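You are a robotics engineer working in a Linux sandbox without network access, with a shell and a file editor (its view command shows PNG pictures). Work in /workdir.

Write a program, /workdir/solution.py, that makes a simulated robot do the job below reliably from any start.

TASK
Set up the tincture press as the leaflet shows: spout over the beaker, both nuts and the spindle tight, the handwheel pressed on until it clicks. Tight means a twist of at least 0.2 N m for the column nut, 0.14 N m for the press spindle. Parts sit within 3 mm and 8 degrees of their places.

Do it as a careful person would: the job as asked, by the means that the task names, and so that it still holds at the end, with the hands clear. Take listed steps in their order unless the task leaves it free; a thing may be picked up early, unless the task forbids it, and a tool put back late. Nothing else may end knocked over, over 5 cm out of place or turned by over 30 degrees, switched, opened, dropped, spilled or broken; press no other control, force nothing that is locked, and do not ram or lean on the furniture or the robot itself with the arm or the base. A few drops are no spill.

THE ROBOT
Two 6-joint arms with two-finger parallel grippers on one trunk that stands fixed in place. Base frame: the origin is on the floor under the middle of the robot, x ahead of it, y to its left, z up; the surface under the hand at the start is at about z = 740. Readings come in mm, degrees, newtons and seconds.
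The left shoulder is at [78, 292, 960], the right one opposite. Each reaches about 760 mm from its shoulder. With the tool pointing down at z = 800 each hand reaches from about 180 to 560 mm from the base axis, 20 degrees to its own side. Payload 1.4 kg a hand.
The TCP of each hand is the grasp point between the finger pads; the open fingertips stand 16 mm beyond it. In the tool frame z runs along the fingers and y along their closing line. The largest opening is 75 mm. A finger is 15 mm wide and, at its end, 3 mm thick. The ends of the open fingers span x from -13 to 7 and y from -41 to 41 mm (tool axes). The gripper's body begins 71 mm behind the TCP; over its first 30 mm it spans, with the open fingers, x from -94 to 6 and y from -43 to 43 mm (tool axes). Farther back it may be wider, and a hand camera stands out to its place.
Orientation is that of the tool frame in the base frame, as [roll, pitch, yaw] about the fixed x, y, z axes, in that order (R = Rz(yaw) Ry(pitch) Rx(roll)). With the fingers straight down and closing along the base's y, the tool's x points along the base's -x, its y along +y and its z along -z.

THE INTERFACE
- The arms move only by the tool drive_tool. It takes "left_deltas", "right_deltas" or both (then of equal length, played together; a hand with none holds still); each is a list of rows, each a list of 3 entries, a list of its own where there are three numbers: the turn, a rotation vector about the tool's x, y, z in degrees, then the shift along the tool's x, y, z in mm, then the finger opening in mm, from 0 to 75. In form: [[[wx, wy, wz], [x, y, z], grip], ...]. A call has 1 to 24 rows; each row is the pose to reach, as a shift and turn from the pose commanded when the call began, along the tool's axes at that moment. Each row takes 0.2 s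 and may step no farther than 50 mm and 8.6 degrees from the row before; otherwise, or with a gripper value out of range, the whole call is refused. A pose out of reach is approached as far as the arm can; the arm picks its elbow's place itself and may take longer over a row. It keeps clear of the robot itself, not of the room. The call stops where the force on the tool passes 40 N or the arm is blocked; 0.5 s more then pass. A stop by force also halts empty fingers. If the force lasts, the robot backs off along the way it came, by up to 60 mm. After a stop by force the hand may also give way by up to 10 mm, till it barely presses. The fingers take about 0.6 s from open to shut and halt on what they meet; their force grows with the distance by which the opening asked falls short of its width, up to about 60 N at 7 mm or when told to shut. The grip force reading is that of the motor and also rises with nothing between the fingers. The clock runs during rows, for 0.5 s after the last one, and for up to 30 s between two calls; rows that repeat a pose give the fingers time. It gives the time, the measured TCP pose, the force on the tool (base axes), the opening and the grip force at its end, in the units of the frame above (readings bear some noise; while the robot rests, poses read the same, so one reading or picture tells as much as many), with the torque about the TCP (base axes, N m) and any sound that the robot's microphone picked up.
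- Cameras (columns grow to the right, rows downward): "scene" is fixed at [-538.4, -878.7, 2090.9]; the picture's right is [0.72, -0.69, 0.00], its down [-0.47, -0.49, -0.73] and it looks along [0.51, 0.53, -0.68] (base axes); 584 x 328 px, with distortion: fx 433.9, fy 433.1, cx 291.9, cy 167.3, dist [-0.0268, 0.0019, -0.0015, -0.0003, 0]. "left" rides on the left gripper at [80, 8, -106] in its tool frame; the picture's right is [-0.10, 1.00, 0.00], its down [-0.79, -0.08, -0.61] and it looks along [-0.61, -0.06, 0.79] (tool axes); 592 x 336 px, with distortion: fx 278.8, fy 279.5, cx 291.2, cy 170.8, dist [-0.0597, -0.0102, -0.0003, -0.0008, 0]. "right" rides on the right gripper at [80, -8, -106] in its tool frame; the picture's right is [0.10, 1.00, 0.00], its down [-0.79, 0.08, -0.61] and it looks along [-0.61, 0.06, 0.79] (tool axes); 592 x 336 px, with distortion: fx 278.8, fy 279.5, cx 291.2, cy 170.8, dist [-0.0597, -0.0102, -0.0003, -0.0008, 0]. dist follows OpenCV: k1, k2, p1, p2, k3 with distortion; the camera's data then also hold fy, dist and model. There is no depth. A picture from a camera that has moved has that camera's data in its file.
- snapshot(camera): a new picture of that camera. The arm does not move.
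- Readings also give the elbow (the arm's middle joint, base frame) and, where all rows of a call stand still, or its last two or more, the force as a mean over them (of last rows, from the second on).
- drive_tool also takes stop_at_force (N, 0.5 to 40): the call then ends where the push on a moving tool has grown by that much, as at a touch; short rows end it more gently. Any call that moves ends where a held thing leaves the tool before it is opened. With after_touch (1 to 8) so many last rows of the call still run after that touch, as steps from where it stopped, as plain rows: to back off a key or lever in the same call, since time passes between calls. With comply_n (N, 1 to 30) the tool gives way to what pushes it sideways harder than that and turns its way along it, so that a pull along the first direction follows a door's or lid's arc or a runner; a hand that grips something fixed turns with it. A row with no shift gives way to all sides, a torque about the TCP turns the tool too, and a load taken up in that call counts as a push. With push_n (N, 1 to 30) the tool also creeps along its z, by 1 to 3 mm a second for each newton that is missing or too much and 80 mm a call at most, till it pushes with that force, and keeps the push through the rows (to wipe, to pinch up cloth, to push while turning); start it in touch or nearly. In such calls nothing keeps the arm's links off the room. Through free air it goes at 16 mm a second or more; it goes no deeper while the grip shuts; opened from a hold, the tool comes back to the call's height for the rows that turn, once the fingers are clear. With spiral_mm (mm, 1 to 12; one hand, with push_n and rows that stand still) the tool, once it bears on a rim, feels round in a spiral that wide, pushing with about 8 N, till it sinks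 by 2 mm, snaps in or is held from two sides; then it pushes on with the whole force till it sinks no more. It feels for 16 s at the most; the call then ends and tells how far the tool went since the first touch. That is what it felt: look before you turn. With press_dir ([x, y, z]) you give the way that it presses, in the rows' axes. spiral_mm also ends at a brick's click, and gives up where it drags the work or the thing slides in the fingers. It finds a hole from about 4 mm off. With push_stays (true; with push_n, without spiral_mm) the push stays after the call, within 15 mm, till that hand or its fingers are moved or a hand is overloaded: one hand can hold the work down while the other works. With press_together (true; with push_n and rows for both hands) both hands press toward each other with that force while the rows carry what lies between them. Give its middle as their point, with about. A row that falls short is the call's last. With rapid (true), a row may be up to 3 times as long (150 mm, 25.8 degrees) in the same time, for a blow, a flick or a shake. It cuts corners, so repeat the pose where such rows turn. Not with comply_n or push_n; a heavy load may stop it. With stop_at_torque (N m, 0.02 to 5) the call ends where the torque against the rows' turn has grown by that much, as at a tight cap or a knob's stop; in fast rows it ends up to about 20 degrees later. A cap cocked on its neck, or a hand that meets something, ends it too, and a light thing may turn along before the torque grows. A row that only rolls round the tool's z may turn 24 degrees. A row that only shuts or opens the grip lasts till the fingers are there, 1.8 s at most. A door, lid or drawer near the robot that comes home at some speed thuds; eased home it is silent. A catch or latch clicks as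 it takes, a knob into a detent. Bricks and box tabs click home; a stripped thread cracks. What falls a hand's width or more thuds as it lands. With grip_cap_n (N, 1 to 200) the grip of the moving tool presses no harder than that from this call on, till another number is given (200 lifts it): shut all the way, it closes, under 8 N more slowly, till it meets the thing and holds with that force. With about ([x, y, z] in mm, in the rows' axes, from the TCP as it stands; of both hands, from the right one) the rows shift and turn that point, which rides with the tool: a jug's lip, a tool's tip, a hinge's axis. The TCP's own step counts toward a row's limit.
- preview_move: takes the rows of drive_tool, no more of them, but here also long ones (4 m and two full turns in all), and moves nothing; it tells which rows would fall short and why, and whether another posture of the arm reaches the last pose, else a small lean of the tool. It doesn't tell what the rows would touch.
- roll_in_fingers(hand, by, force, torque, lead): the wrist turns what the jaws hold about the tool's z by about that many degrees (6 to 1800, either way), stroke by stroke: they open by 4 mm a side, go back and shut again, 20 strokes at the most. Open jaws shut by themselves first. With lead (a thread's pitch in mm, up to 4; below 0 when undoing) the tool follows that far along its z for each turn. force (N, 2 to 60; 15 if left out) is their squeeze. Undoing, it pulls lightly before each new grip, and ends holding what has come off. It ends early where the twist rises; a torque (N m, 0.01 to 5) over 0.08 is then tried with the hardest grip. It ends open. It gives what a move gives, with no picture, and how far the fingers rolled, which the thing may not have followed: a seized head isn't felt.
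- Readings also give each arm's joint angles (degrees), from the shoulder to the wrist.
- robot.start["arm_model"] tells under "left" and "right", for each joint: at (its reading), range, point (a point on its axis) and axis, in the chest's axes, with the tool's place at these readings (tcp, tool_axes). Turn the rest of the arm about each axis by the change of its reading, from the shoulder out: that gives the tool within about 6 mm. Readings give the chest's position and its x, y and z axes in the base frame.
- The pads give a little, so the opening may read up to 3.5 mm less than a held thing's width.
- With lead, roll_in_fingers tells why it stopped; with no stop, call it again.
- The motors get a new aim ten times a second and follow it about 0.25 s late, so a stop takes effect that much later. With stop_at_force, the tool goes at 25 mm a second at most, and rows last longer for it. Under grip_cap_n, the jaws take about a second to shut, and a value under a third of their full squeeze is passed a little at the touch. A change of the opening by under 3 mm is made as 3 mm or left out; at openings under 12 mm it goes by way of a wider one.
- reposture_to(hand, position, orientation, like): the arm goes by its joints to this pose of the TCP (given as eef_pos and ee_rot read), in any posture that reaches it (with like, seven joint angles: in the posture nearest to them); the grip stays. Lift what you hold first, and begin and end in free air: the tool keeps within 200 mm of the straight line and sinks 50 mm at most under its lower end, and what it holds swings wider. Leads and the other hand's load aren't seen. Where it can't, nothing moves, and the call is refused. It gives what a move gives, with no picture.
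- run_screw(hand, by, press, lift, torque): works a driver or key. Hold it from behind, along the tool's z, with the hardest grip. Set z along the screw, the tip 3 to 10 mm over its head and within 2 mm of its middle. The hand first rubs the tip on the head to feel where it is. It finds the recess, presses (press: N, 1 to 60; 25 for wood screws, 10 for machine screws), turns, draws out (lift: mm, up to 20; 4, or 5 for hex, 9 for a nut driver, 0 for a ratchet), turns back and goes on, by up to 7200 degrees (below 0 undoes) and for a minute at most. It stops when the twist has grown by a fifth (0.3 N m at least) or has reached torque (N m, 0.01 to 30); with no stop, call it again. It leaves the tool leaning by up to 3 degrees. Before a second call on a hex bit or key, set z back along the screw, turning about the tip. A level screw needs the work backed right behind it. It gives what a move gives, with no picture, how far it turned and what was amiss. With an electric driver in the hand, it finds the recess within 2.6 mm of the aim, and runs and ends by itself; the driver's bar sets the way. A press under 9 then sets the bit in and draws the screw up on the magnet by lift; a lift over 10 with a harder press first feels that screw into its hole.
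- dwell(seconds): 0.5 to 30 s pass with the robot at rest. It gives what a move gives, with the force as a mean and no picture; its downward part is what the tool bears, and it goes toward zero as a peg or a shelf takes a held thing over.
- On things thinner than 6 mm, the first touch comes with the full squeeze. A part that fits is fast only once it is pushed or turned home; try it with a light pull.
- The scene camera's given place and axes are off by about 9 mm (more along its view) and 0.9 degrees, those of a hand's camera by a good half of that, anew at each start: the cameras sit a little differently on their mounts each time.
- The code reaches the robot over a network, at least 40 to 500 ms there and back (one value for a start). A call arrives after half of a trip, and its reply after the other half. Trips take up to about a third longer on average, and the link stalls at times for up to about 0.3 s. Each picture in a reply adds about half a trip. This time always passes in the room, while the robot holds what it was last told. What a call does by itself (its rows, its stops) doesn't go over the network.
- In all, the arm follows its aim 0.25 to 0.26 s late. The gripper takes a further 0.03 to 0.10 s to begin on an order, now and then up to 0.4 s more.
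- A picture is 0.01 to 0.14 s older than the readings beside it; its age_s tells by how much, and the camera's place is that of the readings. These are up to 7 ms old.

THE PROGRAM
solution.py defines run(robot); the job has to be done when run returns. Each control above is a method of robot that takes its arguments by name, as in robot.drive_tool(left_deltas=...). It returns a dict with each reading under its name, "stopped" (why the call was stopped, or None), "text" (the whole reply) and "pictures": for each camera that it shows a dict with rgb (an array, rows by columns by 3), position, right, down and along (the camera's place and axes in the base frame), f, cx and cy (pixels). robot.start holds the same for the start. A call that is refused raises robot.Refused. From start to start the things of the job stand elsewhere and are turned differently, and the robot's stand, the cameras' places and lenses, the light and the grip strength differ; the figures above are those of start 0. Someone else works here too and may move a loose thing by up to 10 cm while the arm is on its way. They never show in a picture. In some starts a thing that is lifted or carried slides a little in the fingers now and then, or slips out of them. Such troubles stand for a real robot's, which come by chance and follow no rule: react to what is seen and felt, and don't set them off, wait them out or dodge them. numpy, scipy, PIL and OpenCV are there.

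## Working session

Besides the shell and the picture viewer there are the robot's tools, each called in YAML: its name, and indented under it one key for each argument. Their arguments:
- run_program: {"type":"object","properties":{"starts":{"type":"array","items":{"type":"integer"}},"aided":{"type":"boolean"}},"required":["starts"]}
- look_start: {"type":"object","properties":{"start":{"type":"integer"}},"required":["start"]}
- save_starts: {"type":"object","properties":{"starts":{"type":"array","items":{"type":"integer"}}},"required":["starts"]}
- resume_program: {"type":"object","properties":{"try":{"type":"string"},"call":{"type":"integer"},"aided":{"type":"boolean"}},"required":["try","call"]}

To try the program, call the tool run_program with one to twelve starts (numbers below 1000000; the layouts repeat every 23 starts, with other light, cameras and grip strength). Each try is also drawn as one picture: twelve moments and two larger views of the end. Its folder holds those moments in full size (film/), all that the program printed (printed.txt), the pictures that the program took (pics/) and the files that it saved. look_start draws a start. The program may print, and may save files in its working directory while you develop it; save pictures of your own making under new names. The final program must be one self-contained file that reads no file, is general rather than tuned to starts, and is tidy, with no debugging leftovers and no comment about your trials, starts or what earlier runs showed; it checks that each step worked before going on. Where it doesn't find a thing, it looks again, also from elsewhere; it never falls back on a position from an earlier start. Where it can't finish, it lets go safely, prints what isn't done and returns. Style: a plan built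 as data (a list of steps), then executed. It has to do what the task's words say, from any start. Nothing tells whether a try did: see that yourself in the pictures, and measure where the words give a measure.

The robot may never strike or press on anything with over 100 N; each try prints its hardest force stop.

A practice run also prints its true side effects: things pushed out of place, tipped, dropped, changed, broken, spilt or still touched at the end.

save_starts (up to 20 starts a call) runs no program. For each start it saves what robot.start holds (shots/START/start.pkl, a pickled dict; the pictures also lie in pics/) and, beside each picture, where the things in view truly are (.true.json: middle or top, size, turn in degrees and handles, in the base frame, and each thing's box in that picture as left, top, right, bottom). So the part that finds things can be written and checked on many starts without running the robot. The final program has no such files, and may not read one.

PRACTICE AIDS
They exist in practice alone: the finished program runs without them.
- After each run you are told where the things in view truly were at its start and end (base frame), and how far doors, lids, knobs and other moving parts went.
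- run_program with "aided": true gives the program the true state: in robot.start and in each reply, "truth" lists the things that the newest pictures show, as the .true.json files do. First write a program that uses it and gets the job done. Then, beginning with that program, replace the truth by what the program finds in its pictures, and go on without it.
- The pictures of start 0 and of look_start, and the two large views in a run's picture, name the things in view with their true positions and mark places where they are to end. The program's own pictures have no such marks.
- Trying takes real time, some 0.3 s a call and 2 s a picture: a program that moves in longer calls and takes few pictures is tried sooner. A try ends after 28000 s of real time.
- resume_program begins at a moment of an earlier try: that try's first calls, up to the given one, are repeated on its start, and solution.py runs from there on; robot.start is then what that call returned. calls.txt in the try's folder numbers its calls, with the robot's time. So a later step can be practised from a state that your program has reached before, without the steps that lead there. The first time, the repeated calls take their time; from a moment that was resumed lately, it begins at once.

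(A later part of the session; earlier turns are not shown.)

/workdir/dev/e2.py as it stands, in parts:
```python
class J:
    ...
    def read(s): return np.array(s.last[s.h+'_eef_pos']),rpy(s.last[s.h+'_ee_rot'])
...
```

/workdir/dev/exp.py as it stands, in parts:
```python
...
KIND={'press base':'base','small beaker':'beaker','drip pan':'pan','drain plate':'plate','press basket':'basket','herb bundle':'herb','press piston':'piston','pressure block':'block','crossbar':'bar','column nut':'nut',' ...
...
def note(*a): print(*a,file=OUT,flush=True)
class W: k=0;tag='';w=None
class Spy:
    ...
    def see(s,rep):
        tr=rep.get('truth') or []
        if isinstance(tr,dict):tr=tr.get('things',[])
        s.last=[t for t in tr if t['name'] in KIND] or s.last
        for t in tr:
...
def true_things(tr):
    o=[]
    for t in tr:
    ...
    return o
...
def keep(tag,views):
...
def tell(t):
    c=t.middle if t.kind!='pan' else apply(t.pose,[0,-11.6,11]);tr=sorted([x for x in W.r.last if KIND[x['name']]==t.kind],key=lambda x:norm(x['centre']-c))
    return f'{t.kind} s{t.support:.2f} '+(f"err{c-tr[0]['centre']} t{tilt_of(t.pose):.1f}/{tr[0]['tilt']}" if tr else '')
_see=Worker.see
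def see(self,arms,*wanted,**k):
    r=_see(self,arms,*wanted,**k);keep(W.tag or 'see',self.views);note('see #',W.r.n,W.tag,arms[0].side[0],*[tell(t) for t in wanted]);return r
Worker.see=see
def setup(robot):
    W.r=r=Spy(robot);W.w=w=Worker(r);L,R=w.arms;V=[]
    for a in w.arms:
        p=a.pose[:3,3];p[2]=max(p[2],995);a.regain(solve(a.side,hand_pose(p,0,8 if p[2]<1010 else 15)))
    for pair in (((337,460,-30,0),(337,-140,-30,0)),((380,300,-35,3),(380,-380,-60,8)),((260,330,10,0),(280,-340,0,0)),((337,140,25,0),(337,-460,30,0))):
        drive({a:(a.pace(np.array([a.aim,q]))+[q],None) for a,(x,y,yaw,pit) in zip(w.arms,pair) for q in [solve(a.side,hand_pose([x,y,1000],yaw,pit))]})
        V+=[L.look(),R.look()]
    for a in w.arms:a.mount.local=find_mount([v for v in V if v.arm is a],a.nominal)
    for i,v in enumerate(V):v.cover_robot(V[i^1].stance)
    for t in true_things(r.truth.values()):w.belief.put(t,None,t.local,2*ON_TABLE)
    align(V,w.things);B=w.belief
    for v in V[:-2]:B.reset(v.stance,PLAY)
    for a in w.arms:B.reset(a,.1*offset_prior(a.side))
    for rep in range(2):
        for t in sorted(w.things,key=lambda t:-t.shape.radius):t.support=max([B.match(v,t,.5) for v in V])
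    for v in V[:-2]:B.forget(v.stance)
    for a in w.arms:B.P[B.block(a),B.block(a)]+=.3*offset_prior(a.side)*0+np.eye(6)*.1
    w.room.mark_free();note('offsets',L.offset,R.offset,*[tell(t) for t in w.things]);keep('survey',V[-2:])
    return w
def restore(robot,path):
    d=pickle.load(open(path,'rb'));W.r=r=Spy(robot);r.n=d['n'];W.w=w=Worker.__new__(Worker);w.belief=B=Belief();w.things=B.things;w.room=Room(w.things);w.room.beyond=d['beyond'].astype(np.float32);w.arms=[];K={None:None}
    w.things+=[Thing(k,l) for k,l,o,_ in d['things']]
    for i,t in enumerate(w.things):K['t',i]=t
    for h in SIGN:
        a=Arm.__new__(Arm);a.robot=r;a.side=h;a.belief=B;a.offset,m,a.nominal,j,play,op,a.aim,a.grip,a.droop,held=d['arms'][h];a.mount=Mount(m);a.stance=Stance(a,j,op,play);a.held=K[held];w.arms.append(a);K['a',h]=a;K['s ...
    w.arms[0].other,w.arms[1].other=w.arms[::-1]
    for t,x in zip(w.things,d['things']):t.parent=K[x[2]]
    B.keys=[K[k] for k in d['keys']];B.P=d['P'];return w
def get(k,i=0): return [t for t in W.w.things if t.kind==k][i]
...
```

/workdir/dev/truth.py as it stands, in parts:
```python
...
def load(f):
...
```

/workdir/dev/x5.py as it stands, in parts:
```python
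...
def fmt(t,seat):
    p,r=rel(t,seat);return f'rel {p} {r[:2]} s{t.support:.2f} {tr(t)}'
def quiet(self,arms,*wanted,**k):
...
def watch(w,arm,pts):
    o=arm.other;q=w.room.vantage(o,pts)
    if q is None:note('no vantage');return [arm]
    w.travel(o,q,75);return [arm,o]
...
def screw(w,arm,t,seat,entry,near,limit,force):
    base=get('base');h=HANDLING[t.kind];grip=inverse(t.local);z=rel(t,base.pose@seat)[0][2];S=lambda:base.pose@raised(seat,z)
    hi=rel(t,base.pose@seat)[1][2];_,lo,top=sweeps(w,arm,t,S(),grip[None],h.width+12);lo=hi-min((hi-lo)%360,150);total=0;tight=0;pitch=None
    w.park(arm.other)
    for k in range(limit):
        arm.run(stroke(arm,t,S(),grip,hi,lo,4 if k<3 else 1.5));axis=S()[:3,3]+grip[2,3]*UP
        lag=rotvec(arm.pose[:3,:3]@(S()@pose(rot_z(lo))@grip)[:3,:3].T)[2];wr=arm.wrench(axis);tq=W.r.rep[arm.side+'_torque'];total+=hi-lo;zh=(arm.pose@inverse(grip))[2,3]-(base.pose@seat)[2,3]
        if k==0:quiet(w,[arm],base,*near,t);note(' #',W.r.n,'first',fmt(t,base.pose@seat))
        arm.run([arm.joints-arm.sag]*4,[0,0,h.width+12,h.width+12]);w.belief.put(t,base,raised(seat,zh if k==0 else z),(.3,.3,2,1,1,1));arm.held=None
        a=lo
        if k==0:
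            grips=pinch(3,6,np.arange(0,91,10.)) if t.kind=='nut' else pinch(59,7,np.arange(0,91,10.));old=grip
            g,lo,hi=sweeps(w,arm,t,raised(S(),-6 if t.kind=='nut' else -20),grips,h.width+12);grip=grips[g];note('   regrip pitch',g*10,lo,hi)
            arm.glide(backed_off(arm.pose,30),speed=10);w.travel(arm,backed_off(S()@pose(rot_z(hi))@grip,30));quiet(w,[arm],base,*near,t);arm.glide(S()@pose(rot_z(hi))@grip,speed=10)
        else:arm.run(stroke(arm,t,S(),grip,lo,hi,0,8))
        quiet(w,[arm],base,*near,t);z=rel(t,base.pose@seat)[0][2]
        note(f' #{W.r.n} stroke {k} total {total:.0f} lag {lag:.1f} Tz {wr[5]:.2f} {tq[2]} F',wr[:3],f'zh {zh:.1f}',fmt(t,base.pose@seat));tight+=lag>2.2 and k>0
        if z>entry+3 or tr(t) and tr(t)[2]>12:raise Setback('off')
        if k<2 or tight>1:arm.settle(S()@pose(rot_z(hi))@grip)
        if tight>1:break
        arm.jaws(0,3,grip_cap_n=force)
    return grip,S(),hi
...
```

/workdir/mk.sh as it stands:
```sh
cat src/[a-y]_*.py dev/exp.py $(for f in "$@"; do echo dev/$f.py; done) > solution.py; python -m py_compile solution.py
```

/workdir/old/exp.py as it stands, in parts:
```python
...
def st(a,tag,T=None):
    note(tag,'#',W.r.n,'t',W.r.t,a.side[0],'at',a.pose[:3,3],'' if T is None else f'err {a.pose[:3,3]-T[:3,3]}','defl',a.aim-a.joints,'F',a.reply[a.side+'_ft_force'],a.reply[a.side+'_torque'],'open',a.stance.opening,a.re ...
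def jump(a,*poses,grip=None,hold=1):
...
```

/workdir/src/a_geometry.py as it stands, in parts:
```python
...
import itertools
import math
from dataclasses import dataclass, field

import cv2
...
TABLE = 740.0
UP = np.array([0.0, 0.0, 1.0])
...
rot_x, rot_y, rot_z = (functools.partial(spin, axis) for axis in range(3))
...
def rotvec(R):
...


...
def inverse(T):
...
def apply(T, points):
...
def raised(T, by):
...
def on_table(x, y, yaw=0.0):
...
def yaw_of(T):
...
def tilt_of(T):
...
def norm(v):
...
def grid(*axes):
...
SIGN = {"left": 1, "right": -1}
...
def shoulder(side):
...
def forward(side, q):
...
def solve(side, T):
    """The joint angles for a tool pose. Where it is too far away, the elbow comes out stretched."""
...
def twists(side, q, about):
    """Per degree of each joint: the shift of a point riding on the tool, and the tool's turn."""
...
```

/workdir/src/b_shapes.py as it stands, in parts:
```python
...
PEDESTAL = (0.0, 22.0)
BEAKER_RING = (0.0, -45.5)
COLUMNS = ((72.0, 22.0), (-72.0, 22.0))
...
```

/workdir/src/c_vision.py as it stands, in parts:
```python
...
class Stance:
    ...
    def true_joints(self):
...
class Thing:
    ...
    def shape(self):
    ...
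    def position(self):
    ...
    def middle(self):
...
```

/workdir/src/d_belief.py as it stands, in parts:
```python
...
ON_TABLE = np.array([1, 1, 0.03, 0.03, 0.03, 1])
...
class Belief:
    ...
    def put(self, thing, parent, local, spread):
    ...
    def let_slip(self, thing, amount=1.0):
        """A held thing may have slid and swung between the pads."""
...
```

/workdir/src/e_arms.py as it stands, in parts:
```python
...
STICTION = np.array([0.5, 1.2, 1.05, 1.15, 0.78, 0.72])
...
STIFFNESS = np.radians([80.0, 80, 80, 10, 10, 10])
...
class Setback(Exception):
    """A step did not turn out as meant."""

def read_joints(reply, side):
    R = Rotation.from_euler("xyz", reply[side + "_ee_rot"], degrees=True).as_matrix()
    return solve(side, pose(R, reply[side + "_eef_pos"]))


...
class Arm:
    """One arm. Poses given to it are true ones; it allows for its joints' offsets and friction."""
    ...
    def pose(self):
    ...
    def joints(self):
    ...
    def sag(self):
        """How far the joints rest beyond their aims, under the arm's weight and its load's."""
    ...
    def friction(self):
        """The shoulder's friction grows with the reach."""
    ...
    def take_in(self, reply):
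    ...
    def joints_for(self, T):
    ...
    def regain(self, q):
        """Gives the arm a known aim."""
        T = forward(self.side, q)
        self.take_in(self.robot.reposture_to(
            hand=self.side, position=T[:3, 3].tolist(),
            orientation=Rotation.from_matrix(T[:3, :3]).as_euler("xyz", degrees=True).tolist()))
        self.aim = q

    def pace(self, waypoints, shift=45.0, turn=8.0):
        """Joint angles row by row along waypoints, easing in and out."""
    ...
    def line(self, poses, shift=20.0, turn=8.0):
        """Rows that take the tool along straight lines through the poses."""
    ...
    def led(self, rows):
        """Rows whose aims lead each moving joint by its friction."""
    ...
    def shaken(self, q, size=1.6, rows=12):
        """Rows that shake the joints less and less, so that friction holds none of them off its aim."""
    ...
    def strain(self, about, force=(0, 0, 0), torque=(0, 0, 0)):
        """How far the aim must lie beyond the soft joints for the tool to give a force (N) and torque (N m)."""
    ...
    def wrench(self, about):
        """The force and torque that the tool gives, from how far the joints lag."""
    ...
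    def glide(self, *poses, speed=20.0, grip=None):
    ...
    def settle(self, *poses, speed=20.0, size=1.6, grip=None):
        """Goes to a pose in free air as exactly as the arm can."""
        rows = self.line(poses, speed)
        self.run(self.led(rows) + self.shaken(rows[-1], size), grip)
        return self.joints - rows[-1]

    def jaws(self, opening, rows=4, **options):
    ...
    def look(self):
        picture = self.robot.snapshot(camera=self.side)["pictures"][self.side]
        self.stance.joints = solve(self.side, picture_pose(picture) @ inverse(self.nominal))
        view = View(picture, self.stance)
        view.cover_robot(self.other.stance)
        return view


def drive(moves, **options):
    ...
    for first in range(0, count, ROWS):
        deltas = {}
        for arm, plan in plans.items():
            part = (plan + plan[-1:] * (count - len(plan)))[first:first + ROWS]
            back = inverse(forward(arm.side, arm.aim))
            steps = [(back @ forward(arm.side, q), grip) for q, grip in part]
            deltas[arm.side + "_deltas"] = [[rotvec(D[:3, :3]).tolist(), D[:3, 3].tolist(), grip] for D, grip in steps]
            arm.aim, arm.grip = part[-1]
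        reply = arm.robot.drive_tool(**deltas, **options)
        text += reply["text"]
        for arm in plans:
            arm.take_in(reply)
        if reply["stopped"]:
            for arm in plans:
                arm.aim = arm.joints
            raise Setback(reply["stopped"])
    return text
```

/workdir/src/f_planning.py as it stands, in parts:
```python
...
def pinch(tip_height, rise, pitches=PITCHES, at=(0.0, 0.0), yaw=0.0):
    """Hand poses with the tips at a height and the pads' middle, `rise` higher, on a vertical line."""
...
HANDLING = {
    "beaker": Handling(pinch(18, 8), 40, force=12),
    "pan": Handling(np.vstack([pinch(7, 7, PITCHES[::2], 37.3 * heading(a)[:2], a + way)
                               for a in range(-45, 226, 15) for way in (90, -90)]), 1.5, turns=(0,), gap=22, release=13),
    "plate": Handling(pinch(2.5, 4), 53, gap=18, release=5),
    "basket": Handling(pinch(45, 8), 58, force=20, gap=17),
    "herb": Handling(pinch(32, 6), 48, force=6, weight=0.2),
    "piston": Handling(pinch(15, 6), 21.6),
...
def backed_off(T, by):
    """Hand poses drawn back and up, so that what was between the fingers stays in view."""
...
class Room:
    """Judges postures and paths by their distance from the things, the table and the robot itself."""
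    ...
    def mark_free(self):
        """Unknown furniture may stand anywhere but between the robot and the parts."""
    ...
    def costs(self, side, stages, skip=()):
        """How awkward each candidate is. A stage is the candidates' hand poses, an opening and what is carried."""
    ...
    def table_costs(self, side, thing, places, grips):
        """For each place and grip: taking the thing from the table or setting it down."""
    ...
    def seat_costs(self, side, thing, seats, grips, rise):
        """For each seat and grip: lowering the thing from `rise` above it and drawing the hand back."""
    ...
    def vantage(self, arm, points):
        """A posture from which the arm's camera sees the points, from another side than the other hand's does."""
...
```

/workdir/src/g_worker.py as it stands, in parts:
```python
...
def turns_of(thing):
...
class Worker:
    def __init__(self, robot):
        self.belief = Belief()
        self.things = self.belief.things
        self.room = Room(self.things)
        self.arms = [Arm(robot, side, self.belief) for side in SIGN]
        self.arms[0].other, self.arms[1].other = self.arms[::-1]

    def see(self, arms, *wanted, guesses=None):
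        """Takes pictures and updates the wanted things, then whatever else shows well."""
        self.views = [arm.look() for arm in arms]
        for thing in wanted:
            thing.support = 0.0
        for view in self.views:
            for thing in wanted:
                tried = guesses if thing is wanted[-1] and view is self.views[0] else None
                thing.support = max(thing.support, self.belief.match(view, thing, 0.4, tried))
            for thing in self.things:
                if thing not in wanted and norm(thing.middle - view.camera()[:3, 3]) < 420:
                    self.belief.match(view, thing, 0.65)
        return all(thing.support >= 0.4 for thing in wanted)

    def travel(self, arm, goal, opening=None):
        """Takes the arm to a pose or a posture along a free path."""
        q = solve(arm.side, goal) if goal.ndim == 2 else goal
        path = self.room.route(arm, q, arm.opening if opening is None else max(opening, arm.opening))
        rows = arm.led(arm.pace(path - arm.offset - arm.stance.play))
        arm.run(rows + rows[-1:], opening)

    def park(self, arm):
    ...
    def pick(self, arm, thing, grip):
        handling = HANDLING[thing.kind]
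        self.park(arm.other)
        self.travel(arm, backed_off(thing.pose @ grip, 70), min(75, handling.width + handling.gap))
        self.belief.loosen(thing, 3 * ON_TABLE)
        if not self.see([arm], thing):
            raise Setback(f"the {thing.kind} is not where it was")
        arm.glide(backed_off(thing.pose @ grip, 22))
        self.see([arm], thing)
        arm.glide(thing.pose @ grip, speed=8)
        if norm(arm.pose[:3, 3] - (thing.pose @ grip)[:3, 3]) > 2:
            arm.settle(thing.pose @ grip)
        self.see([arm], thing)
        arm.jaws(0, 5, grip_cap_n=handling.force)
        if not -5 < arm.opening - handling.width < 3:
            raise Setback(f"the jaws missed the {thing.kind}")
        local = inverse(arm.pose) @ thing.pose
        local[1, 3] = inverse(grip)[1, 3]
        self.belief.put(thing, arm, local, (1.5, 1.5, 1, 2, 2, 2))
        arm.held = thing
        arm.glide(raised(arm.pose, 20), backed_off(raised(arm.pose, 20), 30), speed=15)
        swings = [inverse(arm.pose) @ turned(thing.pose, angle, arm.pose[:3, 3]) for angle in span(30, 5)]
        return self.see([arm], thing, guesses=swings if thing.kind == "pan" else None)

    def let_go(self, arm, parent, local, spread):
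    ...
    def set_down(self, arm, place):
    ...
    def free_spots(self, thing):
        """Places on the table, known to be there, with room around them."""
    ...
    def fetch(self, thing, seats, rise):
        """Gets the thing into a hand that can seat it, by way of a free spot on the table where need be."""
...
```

View /workdir/tmp/a.png

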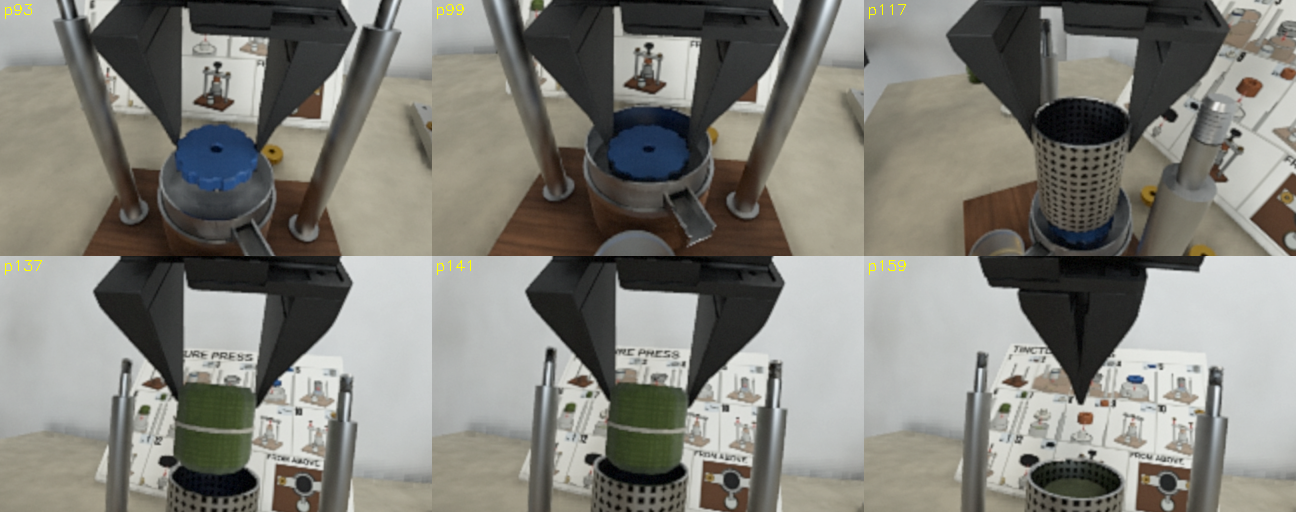

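```bash
cd /workdir && python - <<'E'
p='src/a_geometry.py';s=open(p).read()
s=s.replace("import math\n","import math\nimport time\n")
open(p,'w').write(s)
p='src/e_arms.py';s=open(p).read()
s=s.replace('''def read_joints(''','''class Link:
    """The robot, with a clock that tells how long each call took."""

    def __init__(self, robot):
        self.robot, self.start = robot, robot.start
        self.lead, self.took = robot.start["time_s"] - time.process_time(), 0.0

    def call(self, name, **arguments):
        began = time.process_time() + self.lead
        try:
            reply = getattr(self.robot, name)(**arguments)
        except self.robot.Refused as refusal:
            raise Setback(f"{name} was refused: {refusal}") from None
        self.lead, self.took = reply["time_s"] - time.process_time(), reply["time_s"] - began
        return reply


def read_joints(''')
s=s.replace('''self.take_in(self.robot.reposture_to(
            hand=self.side,''','''self.take_in(self.robot.call(
            "reposture_to", hand=self.side,''')
s=s.replace('self.robot.snapshot(camera=self.side)','self.robot.call("snapshot", camera=self.side)')
s=s.replace('arm.robot.drive_tool(**deltas, **options)','arm.robot.call("drive_tool", **deltas, **options)')
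s=s.replace('''            raise Setback(reply["stopped"])
''','''            raise Setback(reply["stopped"])
        if arm.robot.took < 0.2 * len(part) + 0.3:
            for arm in plans:
                arm.regain(arm.joints)
            raise Setback("the arm held back from the robot's body")
''')
s=s.replace('''        """Goes to a pose in free air as exactly as the arm can."""
        rows = self.line(poses, speed)
        self.run(self.led(rows) + self.shaken(rows[-1], size), grip)
        return self.joints - rows[-1]
''','''        """Goes to a pose in free air as exactly as the arm can, and learns how it droops there."""
        rows = self.line(poses, speed)
        self.run(self.led(rows) + self.shaken(rows[-1], size), grip)
        miss = self.joints - rows[-1]
        if np.abs(miss).max() < 0.8:
            self.droop = np.clip(self.droop + 0.5 * miss, -0.5, 0.5)
        return miss

    def push(self, T, about, force, speed=4.0, size=1.3):
        """Goes to a pose while bearing down on a point with a force, and shakes."""
        rows = [q + self.strain(about, -force * UP) for q in self.line([T], speed)]
        return self.run(self.led(rows) + self.shaken(rows[-1], size))

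    def relax(self):
        """Takes the strain off the joints where they stand."""
        self.run(list(np.linspace(self.aim, self.joints - self.sag, 3)[1:]))
''')
open(p,'w').write(s)
p='src/g_worker.py';s=open(p).read()
s=s.replace("self.arms = [Arm(robot, side, self.belief) for side in SIGN]","self.link = Link(robot)\n        self.arms = [Arm(self.link, side, self.belief) for side in SIGN]")
s=s.replace('''        rows = arm.led(arm.pace(path''','''        arm.droop = np.zeros(6)
        rows = arm.led(arm.pace(path''')
open(p,'w').write(s)
p='dev/exp.py';s=open(p).read()
s=s.replace("w.room.beyond=d['beyond'].astype(np.float32);","w.room.beyond=d['beyond'].astype(np.float32);w.link=Link(r);").replace("a.robot=r;","a.robot=w.link;")
s=s.replace("W.w=w=Worker(r)","W.w=w=W.cls(r)").replace("Worker.__new__(Worker)","W.cls.__new__(W.cls)").replace("class W: k=0;","class W: cls=Worker;k=0;")
s=s.replace("keep(W.tag or 'see',self.views);note('see #',W.r.n,W.tag,arms[0].side[0],*[tell(t) for t in wanted]);return r","keep(W.tag or 'see',self.views);note('see #',W.r.n,W.tag,arms[0].side[0],*[tell(t) for t in wanted]);return r")
open(p,'w').write(s)
E
cat > dev/x7.py <<'E'
import os
@dataclass
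class Seat:
    on: str
    at: tuple
    height: float
    entry: float
    slack: float = 1.1
    drop: float = 0.0
    holes: tuple = (0.0,)
    sink: float = 4.0
SEATS=dict(beaker=Seat('base',BEAKER_RING,20,4),pan=Seat('base',PEDESTAL,62,6),plate=Seat('pan',(0,0),65,21,1.6),basket=Seat('plate',(0,0),65,12),herb=Seat('basket',(0,0),75,60,2.5,27),
  piston=Seat('basket',(0,0),123,12),block=Seat('piston',(0,0),148,5),bar=Seat('base',PEDESTAL,178.5,26.5,holes=(-72,72),sink=6),nut=Seat('base',COLUMNS[0],196.3,8.7),spindle=Seat('bar',(0,0),170,30.5),wheel=Seat('spindle',(0,0),243,12))
def tr(t):
    c=sorted([x for x in W.r.last if KIND[x['name']]==t.kind],key=lambda x:norm(x['centre']-t.middle))
    return (c[0]['centre'][2]-740,c[0]['yaw'],c[0]['tilt']) if c else None
def rel(t,S):
    D=inverse(S)@t.pose;return D[:3,3],rotvec(D[:3,:3])
def fmt(t,S):
    p,r=rel(t,S);return f'rel {p} {r[:2]} s{t.support:.2f} {tr(t)}'
def place(seat,yaw=0,h=0):
    on=get(seat.on);p=apply(on.pose,np.r_[seat.at,on.shape.height if seat.on!='base' else 0]);return pose(rot_z(yaw_of(get('base').pose)+yaw),[p[0],p[1],TABLE+seat.height+h])
def look(w,eyes,t,seat,slip=0):
    if slip and isinstance(t.parent,Arm):w.belief.let_slip(t,slip)
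    return w.see(eyes,*dict.fromkeys([get('base'),get(seat.on),t]))
def watch(w,arm,seat):
    o=arm.other;q=w.room.vantage(o,apply(place(seat),grid(seat.holes,[0],seat.entry+np.array([-12,-4,4,12,20.]))))
    if q is None:note('no vantage');return [arm]
    w.travel(o,q,0);return [arm,o]
def enter(w,arm,t,seat,yaw,observe,check=True):
    S=lambda h=0:place(seat,yaw,h);goal=lambda h:S(h)@inverse(t.local);entry=seat.entry
    w.travel(arm,goal(entry+16));eyes=watch(w,arm,seat) if observe else [arm];look(w,eyes,t,seat,1)
    note(' #',W.r.n,'hover',fmt(t,S()),'pitch',round(180-tilt_of(arm.pose)),'reach',round(norm(t.position[:2]-shoulder(arm.side)[:2])))
    for trial in range(3):
        for k in range(4):
            arc=twists(arm.side,arm.stance.true_joints(),t.position)[:3,1]
            e=arm.settle(forward(arm.side,solve(arm.side,goal(entry))+np.array([0,5/arc[2],0,0,0,0])),speed=8);look(w,eyes,t,seat,.3)
            pts=np.outer(seat.holes,[1,0,0.]);off=apply(t.pose,pts)-apply(S(entry),pts);up=off[:,2].mean();err=norm((off-arc*up/arc[2])[:,:2]).max()
            note(' #',W.r.n,'settle',f'{np.abs(e).max():.1f} err {err:.1f}',fmt(t,S()))
            if err<seat.slack+.2*k:break
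        q=arm.aim.copy();q[1]=arm.joints[1]-(up+4)/arc[2]-arm.sag[1]+STICTION[1]*arm.friction[1]+.3
        arm.run(list(np.linspace(arm.aim,q,6)[1:])+[q]);look(w,eyes,t,seat,.5);note(' #',W.r.n,'touch',fmt(t,S()),'lag',(arm.aim+arm.sag-arm.joints))
        to=max(entry-seat.sink,0) if seat.holes[0] or not check else seat.drop
        arm.push(goal(to),t.position,0 if seat.drop else 4);look(w,eyes,t,seat,1);note(' #',W.r.n,'press',fmt(t,S()),'lag',(arm.aim+arm.sag-arm.joints))
        if rel(t,S())[0][2]<to+3 or not check:return eyes
        arm.glide(goal(entry+8),speed=8)
        if len(eyes)==1:eyes=watch(w,arm,seat)
        look(w,eyes,t,seat,1)
    raise Setback('not in')
def take(w,t,seat):
    for k in range(3):
        try:
            arm=w.fetch(t,place(seat,0,seat.drop)@turns_of(t),seat.entry+14-seat.drop);note('  in hand',t.local[:3,3],'open',arm.opening,tr(t),f's{t.support:.2f}');return arm
        except Setback as e:
            note('SETBACK',e)
            if not ('not where' in str(e) or 'missed' in str(e)) or k==2:raise
            for a in w.arms:
                if a.pose[2,3]<900:a.jaws(min(75,HANDLING[t.kind].width+HANDLING[t.kind].gap),3);a.glide(backed_off(a.pose,60));w.see([a])
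            refind(w,t)
def refind(w,t):
    c=[x for x in true_things(W.r.last) if x.kind==t.kind and not any(o is not t and o.kind==t.kind and norm(o.position-x.position)<20 for o in w.things)]
    if c:note('moved',t.kind,c[0].middle-t.middle);w.belief.put(t,None,c[0].local,2*ON_TABLE)
def best_turn(w,arm,t,seat):
    c=w.room.seat_costs(arm.side,t,place(seat,0,seat.drop)@turns_of(t),inverse(t.local)[None],seat.entry+14-seat.drop)[:,0];note('  cost',c.min().round(1));return HANDLING[t.kind].turns[c.argmin()]
def release(w,arm,t,seat,yaw,eyes):
    base=get('base');arm.relax();T=raised(t.pose,-seat.drop);w.let_go(arm,base,inverse(base.pose)@T,(2,2,2,2,2,2));look(w,eyes,t,seat);note(' #',W.r.n,'placed',fmt(t,place(seat,yaw)))
    p,r=rel(t,place(seat,yaw));z=tr(t)
    if z and (abs(z[0]-seat.height-t.shape.middle[2])>(6 if t.kind in('block','wheel') else 2.5) or z[2]>4):raise Setback('badly placed')
    w.belief.put(t,base,inverse(base.pose)@pose(rot_z(yaw_of(t.pose)),place(seat)[:3,3]),(1,1,.5,.3,.3,2));look(w,eyes,t,seat)
def do_simple(w,k,observe=False):
    t=get(k);W.tag=k;seat=SEATS[k];arm=take(w,t,seat);yaw=best_turn(w,arm,t,seat);eyes=enter(w,arm,t,seat,yaw,observe)
    if k=='bar':
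        for n in range(4):
            arm.push(place(seat,yaw)@inverse(t.local),t.position,3+2*n);look(w,eyes,t,seat,1);note(' #',W.r.n,'down',fmt(t,place(seat,yaw)))
            if rel(t,place(seat,yaw))[0][2]<2:break
    release(w,arm,t,seat,yaw,eyes)
def sweeps(w,arm,t,T,grips,opening):
    ang=np.arange(0,360,7.5);H=(T@pose(rot_z(ang)))[:,None]@grips;c=w.room.costs(arm.side,[(H,opening)],[t]);best=None
    for g in range(len(grips)):
        ok=c[:,g]<min(c.min()+3,8)
        for i in range(48):
            n=0
            while n<19 and ok[(i+n)%48]:n+=1
            if n:
                sc=n-np.mean([c[(i+j)%48,g] for j in range(n)])
                if best is None or sc>best[0]:best=(sc,g,i*7.5,(i+n-1)*7.5)
    if best is None:raise Setback('no sweep')
    return best[1:]
def stroke(arm,T,grip,a,b,F,turn=7):
    rows=arm.line([T@pose(rot_z(x))@grip for x in np.linspace(a,b,13)[1:]],shift=35,turn=turn);axis=T[:3,3]+grip[2,3]*UP
    J=[twists(arm.side,q+arm.offset,axis) for q in rows]
    rows=[q+np.degrees(j[:3]).T@(0,0,-F)/1000/STIFFNESS for q,j in zip(arm.led(rows),J)];return rows+rows[-1:]
def screw(w,arm,t,seat,hi,lo,limit,force,eyes):
    base=get('base');h=HANDLING[t.kind];grip=inverse(t.local);z=rel(t,place(seat))[0][2];S=lambda:place(seat,0,z);total=0;tight=0
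    if len(eyes)>1:w.park(arm.other)
    for k in range(limit):
        arm.run(stroke(arm,S(),grip,hi,lo,4 if k<3 else 1.5));axis=S()[:3,3]+grip[2,3]*UP
        lag=rotvec(arm.pose[:3,:3]@(S()@pose(rot_z(lo))@grip)[:3,:3].T)[2];tq=W.r.rep[arm.side+'_torque'];total+=hi-lo;zh=(arm.pose@inverse(grip))[2,3]-place(seat)[2,3];jl=arm.aim+arm.sag-arm.joints
        if k==0:
            look(w,[arm],t,seat,1);note(' #',W.r.n,'first',fmt(t,place(seat)));z=rel(t,place(seat))[0][2];z0=arm.pose[2,3]
            arm.push(arm.pose,t.position,-4);look(w,[arm],t,seat,1);note(' #',W.r.n,'pull rose',round(arm.pose[2,3]-z0,1),fmt(t,place(seat)))
            if arm.pose[2,3]-z0>4:
                note('NOT ENGAGED');arm.settle(place(seat,lo,seat.entry+5)@inverse(t.local));look(w,[arm],t,seat,1);arm.push(place(seat,lo,z-1)@inverse(t.local),t.position,3)
                look(w,[arm],t,seat,1);note(' #',W.r.n,'again',fmt(t,place(seat)))
            arm.relax()
        arm.run([arm.joints-arm.sag]*4,[0,0,h.width+12,h.width+12]);w.belief.put(t,base,inverse(base.pose)@S(),(.5,.5,2,1.5,1.5,1));arm.held=None
        if k==0:
            grips=pinch(3,6,np.arange(0,91,10.)) if t.kind=='nut' else pinch(59,7,np.arange(0,91,10.))
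            g,lo,hi=sweeps(w,arm,t,raised(S(),-6 if t.kind=='nut' else -12),grips,h.width+12);grip=grips[g];note('   regrip pitch',g*10,lo,hi)
            arm.glide(backed_off(arm.pose,30),speed=10);w.travel(arm,backed_off(S()@pose(rot_z(hi))@grip,30));look(w,[arm],t,seat);arm.glide(S()@pose(rot_z(hi))@grip,speed=10)
        else:arm.run(stroke(arm,S(),grip,lo,hi,0,8))
        look(w,[arm],t,seat);z=rel(t,place(seat))[0][2]
        note(f' #{W.r.n} stroke {k} total {total:.0f} lag {lag:.1f} Tz {tq[2]}',jl,f'zh {zh:.1f}',fmt(t,place(seat)));tight+=lag>2.2 and k>0
        if z>seat.entry+3 or tr(t) and tr(t)[2]>12 or tr(t) and tr(t)[0]<150:raise Setback('off')
        if k<2 or tight>1 or norm(arm.pose[:3,3]-(S()@pose(rot_z(hi))@grip)[:3,3])>3:arm.settle(S()@pose(rot_z(hi))@grip)
        if tight>1:break
        arm.jaws(0,3,grip_cap_n=force)
        if abs(arm.opening-h.width)>4:raise Setback(f'open {arm.opening}')
    return grip,S(),hi
def wind(w,arm,t,S,torques):
    arm.jaws(0,4,grip_cap_n=60);axis=S[:3,3]+[0,0,arm.pose[2,3]-S[2,3]]
    for tq in torques:
        for rep in range(2):
            y0=arm.pose;q=arm.joints+arm.strain(axis,torque=(0,0,-tq));arm.run(list(np.linspace(arm.aim,q-arm.sag,3)[1:])+arm.shaken(q,1.2,6))
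            note(' #',W.r.n,'wind',tq,'turned',rotvec(arm.pose[:3,:3]@y0[:3,:3].T),'Tz',arm.wrench(axis)[5].round(2),W.r.rep[arm.side+'_torque'])
        w.see([arm]);note('   ',tr(t))
    arm.relax();arm.jaws(HANDLING[t.kind].width+12,3);arm.glide(backed_off(arm.pose,30),speed=10)
def do_thread(w,t,seat,n,force,torques,observe=True):
    W.tag=t.kind;arm=take(w,t,seat)
    _,lo,hi=sweeps(w,arm,t,place(seat,0,seat.entry),inverse(t.local)[None],HANDLING[t.kind].width+12);note('  sweep',lo,hi);hi-=7
    eyes=enter(w,arm,t,seat,hi,observe,False)
    if t.kind=='spindle':
        arm.push(place(seat,hi,10)@inverse(t.local),t.position,3);look(w,eyes,t,seat,1);note(' #',W.r.n,'down',fmt(t,place(seat)))
    grip,S,hi=screw(w,arm,t,seat,hi,lo,n,force,eyes);wind(w,arm,t,S,torques)
def do_wheel(w):
    t=get('wheel');W.tag='wheel';seat=SEATS['wheel'];seat.height=get('spindle').position[2]-740+73
    arm=take(w,t,seat);yaw=best_turn(w,arm,t,seat);eyes=enter(w,arm,t,seat,yaw,True,False);goal=lambda:place(seat,yaw,max(0,rel(t,place(seat))[0][2]-2))@inverse(t.local)
    for f in (7,11,15,20,25,30):
        q=arm.joints_for(goal())+arm.strain(t.position,(0,0,-f));txt=arm.run(list(np.linspace(arm.aim,q,6)[1:])+arm.shaken(q,1.2,6));look(w,eyes,t,seat,1);note(' #',W.r.n,'press',f,fmt(t,place(seat,yaw)),W.r.rep[arm.side+'_ft_force'])
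        if 'click' in txt:break
    release(w,arm,t,seat,yaw,eyes)
def attempt(w,f,*a,**k):
    try:f(w,*a,**k);note('DONE',W.tag,W.r.t);return True
    except Setback as e:
        note('FAILED',W.tag,e,W.r.t)
        for arm in w.arms:
            try:
                if arm.held:
                    t=arm.held;arm.glide(raised(arm.pose,35),speed=8);w.set_down(arm,on_table(*w.free_spots(t)[0][:2],yaw_of(t.pose))@HANDLING[t.kind].resting)
                elif norm(arm.pose[:2,3]-get('base').position[:2])<130:arm.jaws(min(75,arm.opening+14),3);arm.glide(backed_off(arm.pose,40))
            except Setback as e:note('   recover',e)
        if any(a.held for a in w.arms):raise
@guard
def run(robot):
    w=setup(robot);base=get('base');mode=int(robot.start['pictures']['left']['f']*10)%2;note('mode',mode,{k:v for k,v in os.environ.items() if 'THREAD' in k})
    if mode:all(attempt(w,do_simple,k) for k in 'beaker pan plate basket herb piston block'.split())
    if not attempt(w,do_simple,'bar',True):return
    nuts=sorted([x for x in w.things if x.kind=='nut'],key=lambda x:x.position[0]);cols=sorted(COLUMNS,key=lambda c:apply(base.pose,np.r_[c,0])[0])
    for i in range(2-mode):attempt(w,do_thread,nuts[i],Seat('base',cols[i],196.3,8.7),22,(20,12)[i],(.3,.45,.6,.8,1.1) if i else (.3,.45))
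    if attempt(w,do_thread,get('spindle'),SEATS['spindle'],32,15,(.25,.4)):attempt(w,do_wheel)
E
sh mk.sh x7 && python - <<'E'
import json
for s in range(23):
    print(s,int(json.load(open(f'/workdir/shots/{s}/pics/000_left.json'))['f']*10)%2,end='; ')
E
cat > tmp/feas.py <<'E'
import sys;sys.path.insert(0,'dev')
from off import *
SE=dict(beaker=((0,-45.5,20),18),pan=((0,22,62),20),plate=((0,22,65),35),basket=((0,22,65),26),herb=((0,22,102),47),piston=((0,22,123),26),block=((0,22,148),19),bar=((0,22,178.5),40),nut=((72,22,196.3),23),spindle=((0,22,170),45),wheel=((0,22,243),26))
for s in range(23):
    T=true_things(s);room=Room(T);room.mark_free();base=[t for t in T if t.kind=='base'][0];out=[]
    for k,(p,rise) in SE.items():
        for i,t in enumerate([t for t in T if t.kind==k]):
            h=HANDLING[k];S=base.pose@pose(p=np.array(p)*[1-2*i,1,1]);places=t.pose@(np.eye(4)[None] if k=='spindle' else turns_of(t))
            a=np.array([room.table_costs(sd,t,places,h.grips).min(0) for sd in SIGN]);g=np.array([room.seat_costs(sd,t,S@turns_of(t),h.grips,rise).min(0) for sd in SIGN])
            out.append(k[:3]+('!T' if np.isinf(a.min()) else '')+('!S' if np.isinf(g.min()) else '')+('' if (a+g).min()<a.min()+g.min()+1.5 or np.isinf(a.min()+g.min()) else '~' if np.isfinite((a+g).min()) else '*'));t.local=raised(S,-27 if k=='herb' else 0)
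    print(s,base.position[:2],round(yaw_of(base.pose)),*[o for o in out if len(o)>3])
E
time python tmp/feas.py
```

```text
0 0; 1 0; 2 0; 3 0; 4 0; 5 0; 6 0; 7 0; 8 0; 9 0; 10 0; 11 0; 12 0; 13 0; 14 0; 15 0; 16 0; 17 0; 18 0; 19 0; 20 0; 21 0; 22 0; 0 [457. 246.] 73 her!S spi*
1 [514.  48.] -100 her!S bar* nut!T
2 [510.  94.] -28 her!S bar* nut* spi* whe!T
3 [547.  18.] 20 pan* her!S bar!T
4 [504. -65.] -73 pan* pla!T her!S bar!T
5 [577. 186.] 93 her!S bar!T!S nut*
6 [ 456. -224.] -92 pan* her!S
7 [ 431. -457.] 43 pan* pla!T her!S
8 [483. -76.] -169 her!S spi~
9 [535. -46.] 4 pan* her!S bar!T
10 [508. -84.] -138 her!S bar!T
11 [ 408. -182.] 89 pan* her!S spi!T
12 [573. -32.] 88 her!S bar!T
13 [ 411. -191.] 167 her!S spi~
14 [527.  39.] -124 pan~ her!S bar~ nut* spi*
15 [556. -10.] -90 pan* pla* her!S bar!T!S spi*
16 [553.  56.] -23 pan* her!S bar* nut* spi*
17 [601.  33.] -84 pan* her!S bar!S nut* whe*
18 [470. -56.] -90 pan* pla!T her!S nut!T
19 [ 614. -143.] 174 bea* bas* her!S pis* bar!T nut*
20 [506. 140.] -90 her!S bar!T spi!T
21 [569.  10.] -5 her!S bar* nut* spi~ whe*
22 [574.   8.] -178 pan* her!S bar!T nut*
real	2m5.018s
user	2m42.301s
sys	0m4.056s
```

```bash
cd /workdir && sed -i "s/mode=int(robot.start\['pictures'\]\['left'\]\['f'\]\*10)%2/mode=int(robot.start['pictures']['scene']['rgb'].sum())%2/; s/75,60,2.5,27)/75,60,2.5,29)/" dev/x7.py && sed -i 's/Handling(pinch(32, 6), 48/Handling(pinch(34, 5), 48/' src/f_planning.py && sh mk.sh x7 && python - <<'E'
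from PIL import Image;import numpy as np,glob
for s in sorted(int(f.split('/')[-1]) for f in glob.glob('/workdir/shots/*')):
    print(s,int(np.array(Image.open(f'/workdir/shots/{s}/pics/000_scene.png').convert('RGB')).sum())%2,end='; ')
E
```

```text
0 1; 1 0; 2 0; 3 1; 4 1; 5 0; 6 0; 7 1; 8 0; 9 0; 10 0; 11 0; 12 0; 13 0; 14 0; 15 0; 16 0; 17 0; 18 1; 19 1; 20 1; 21 0; 22 0; 23 1; 24 1; 46 1; 
```

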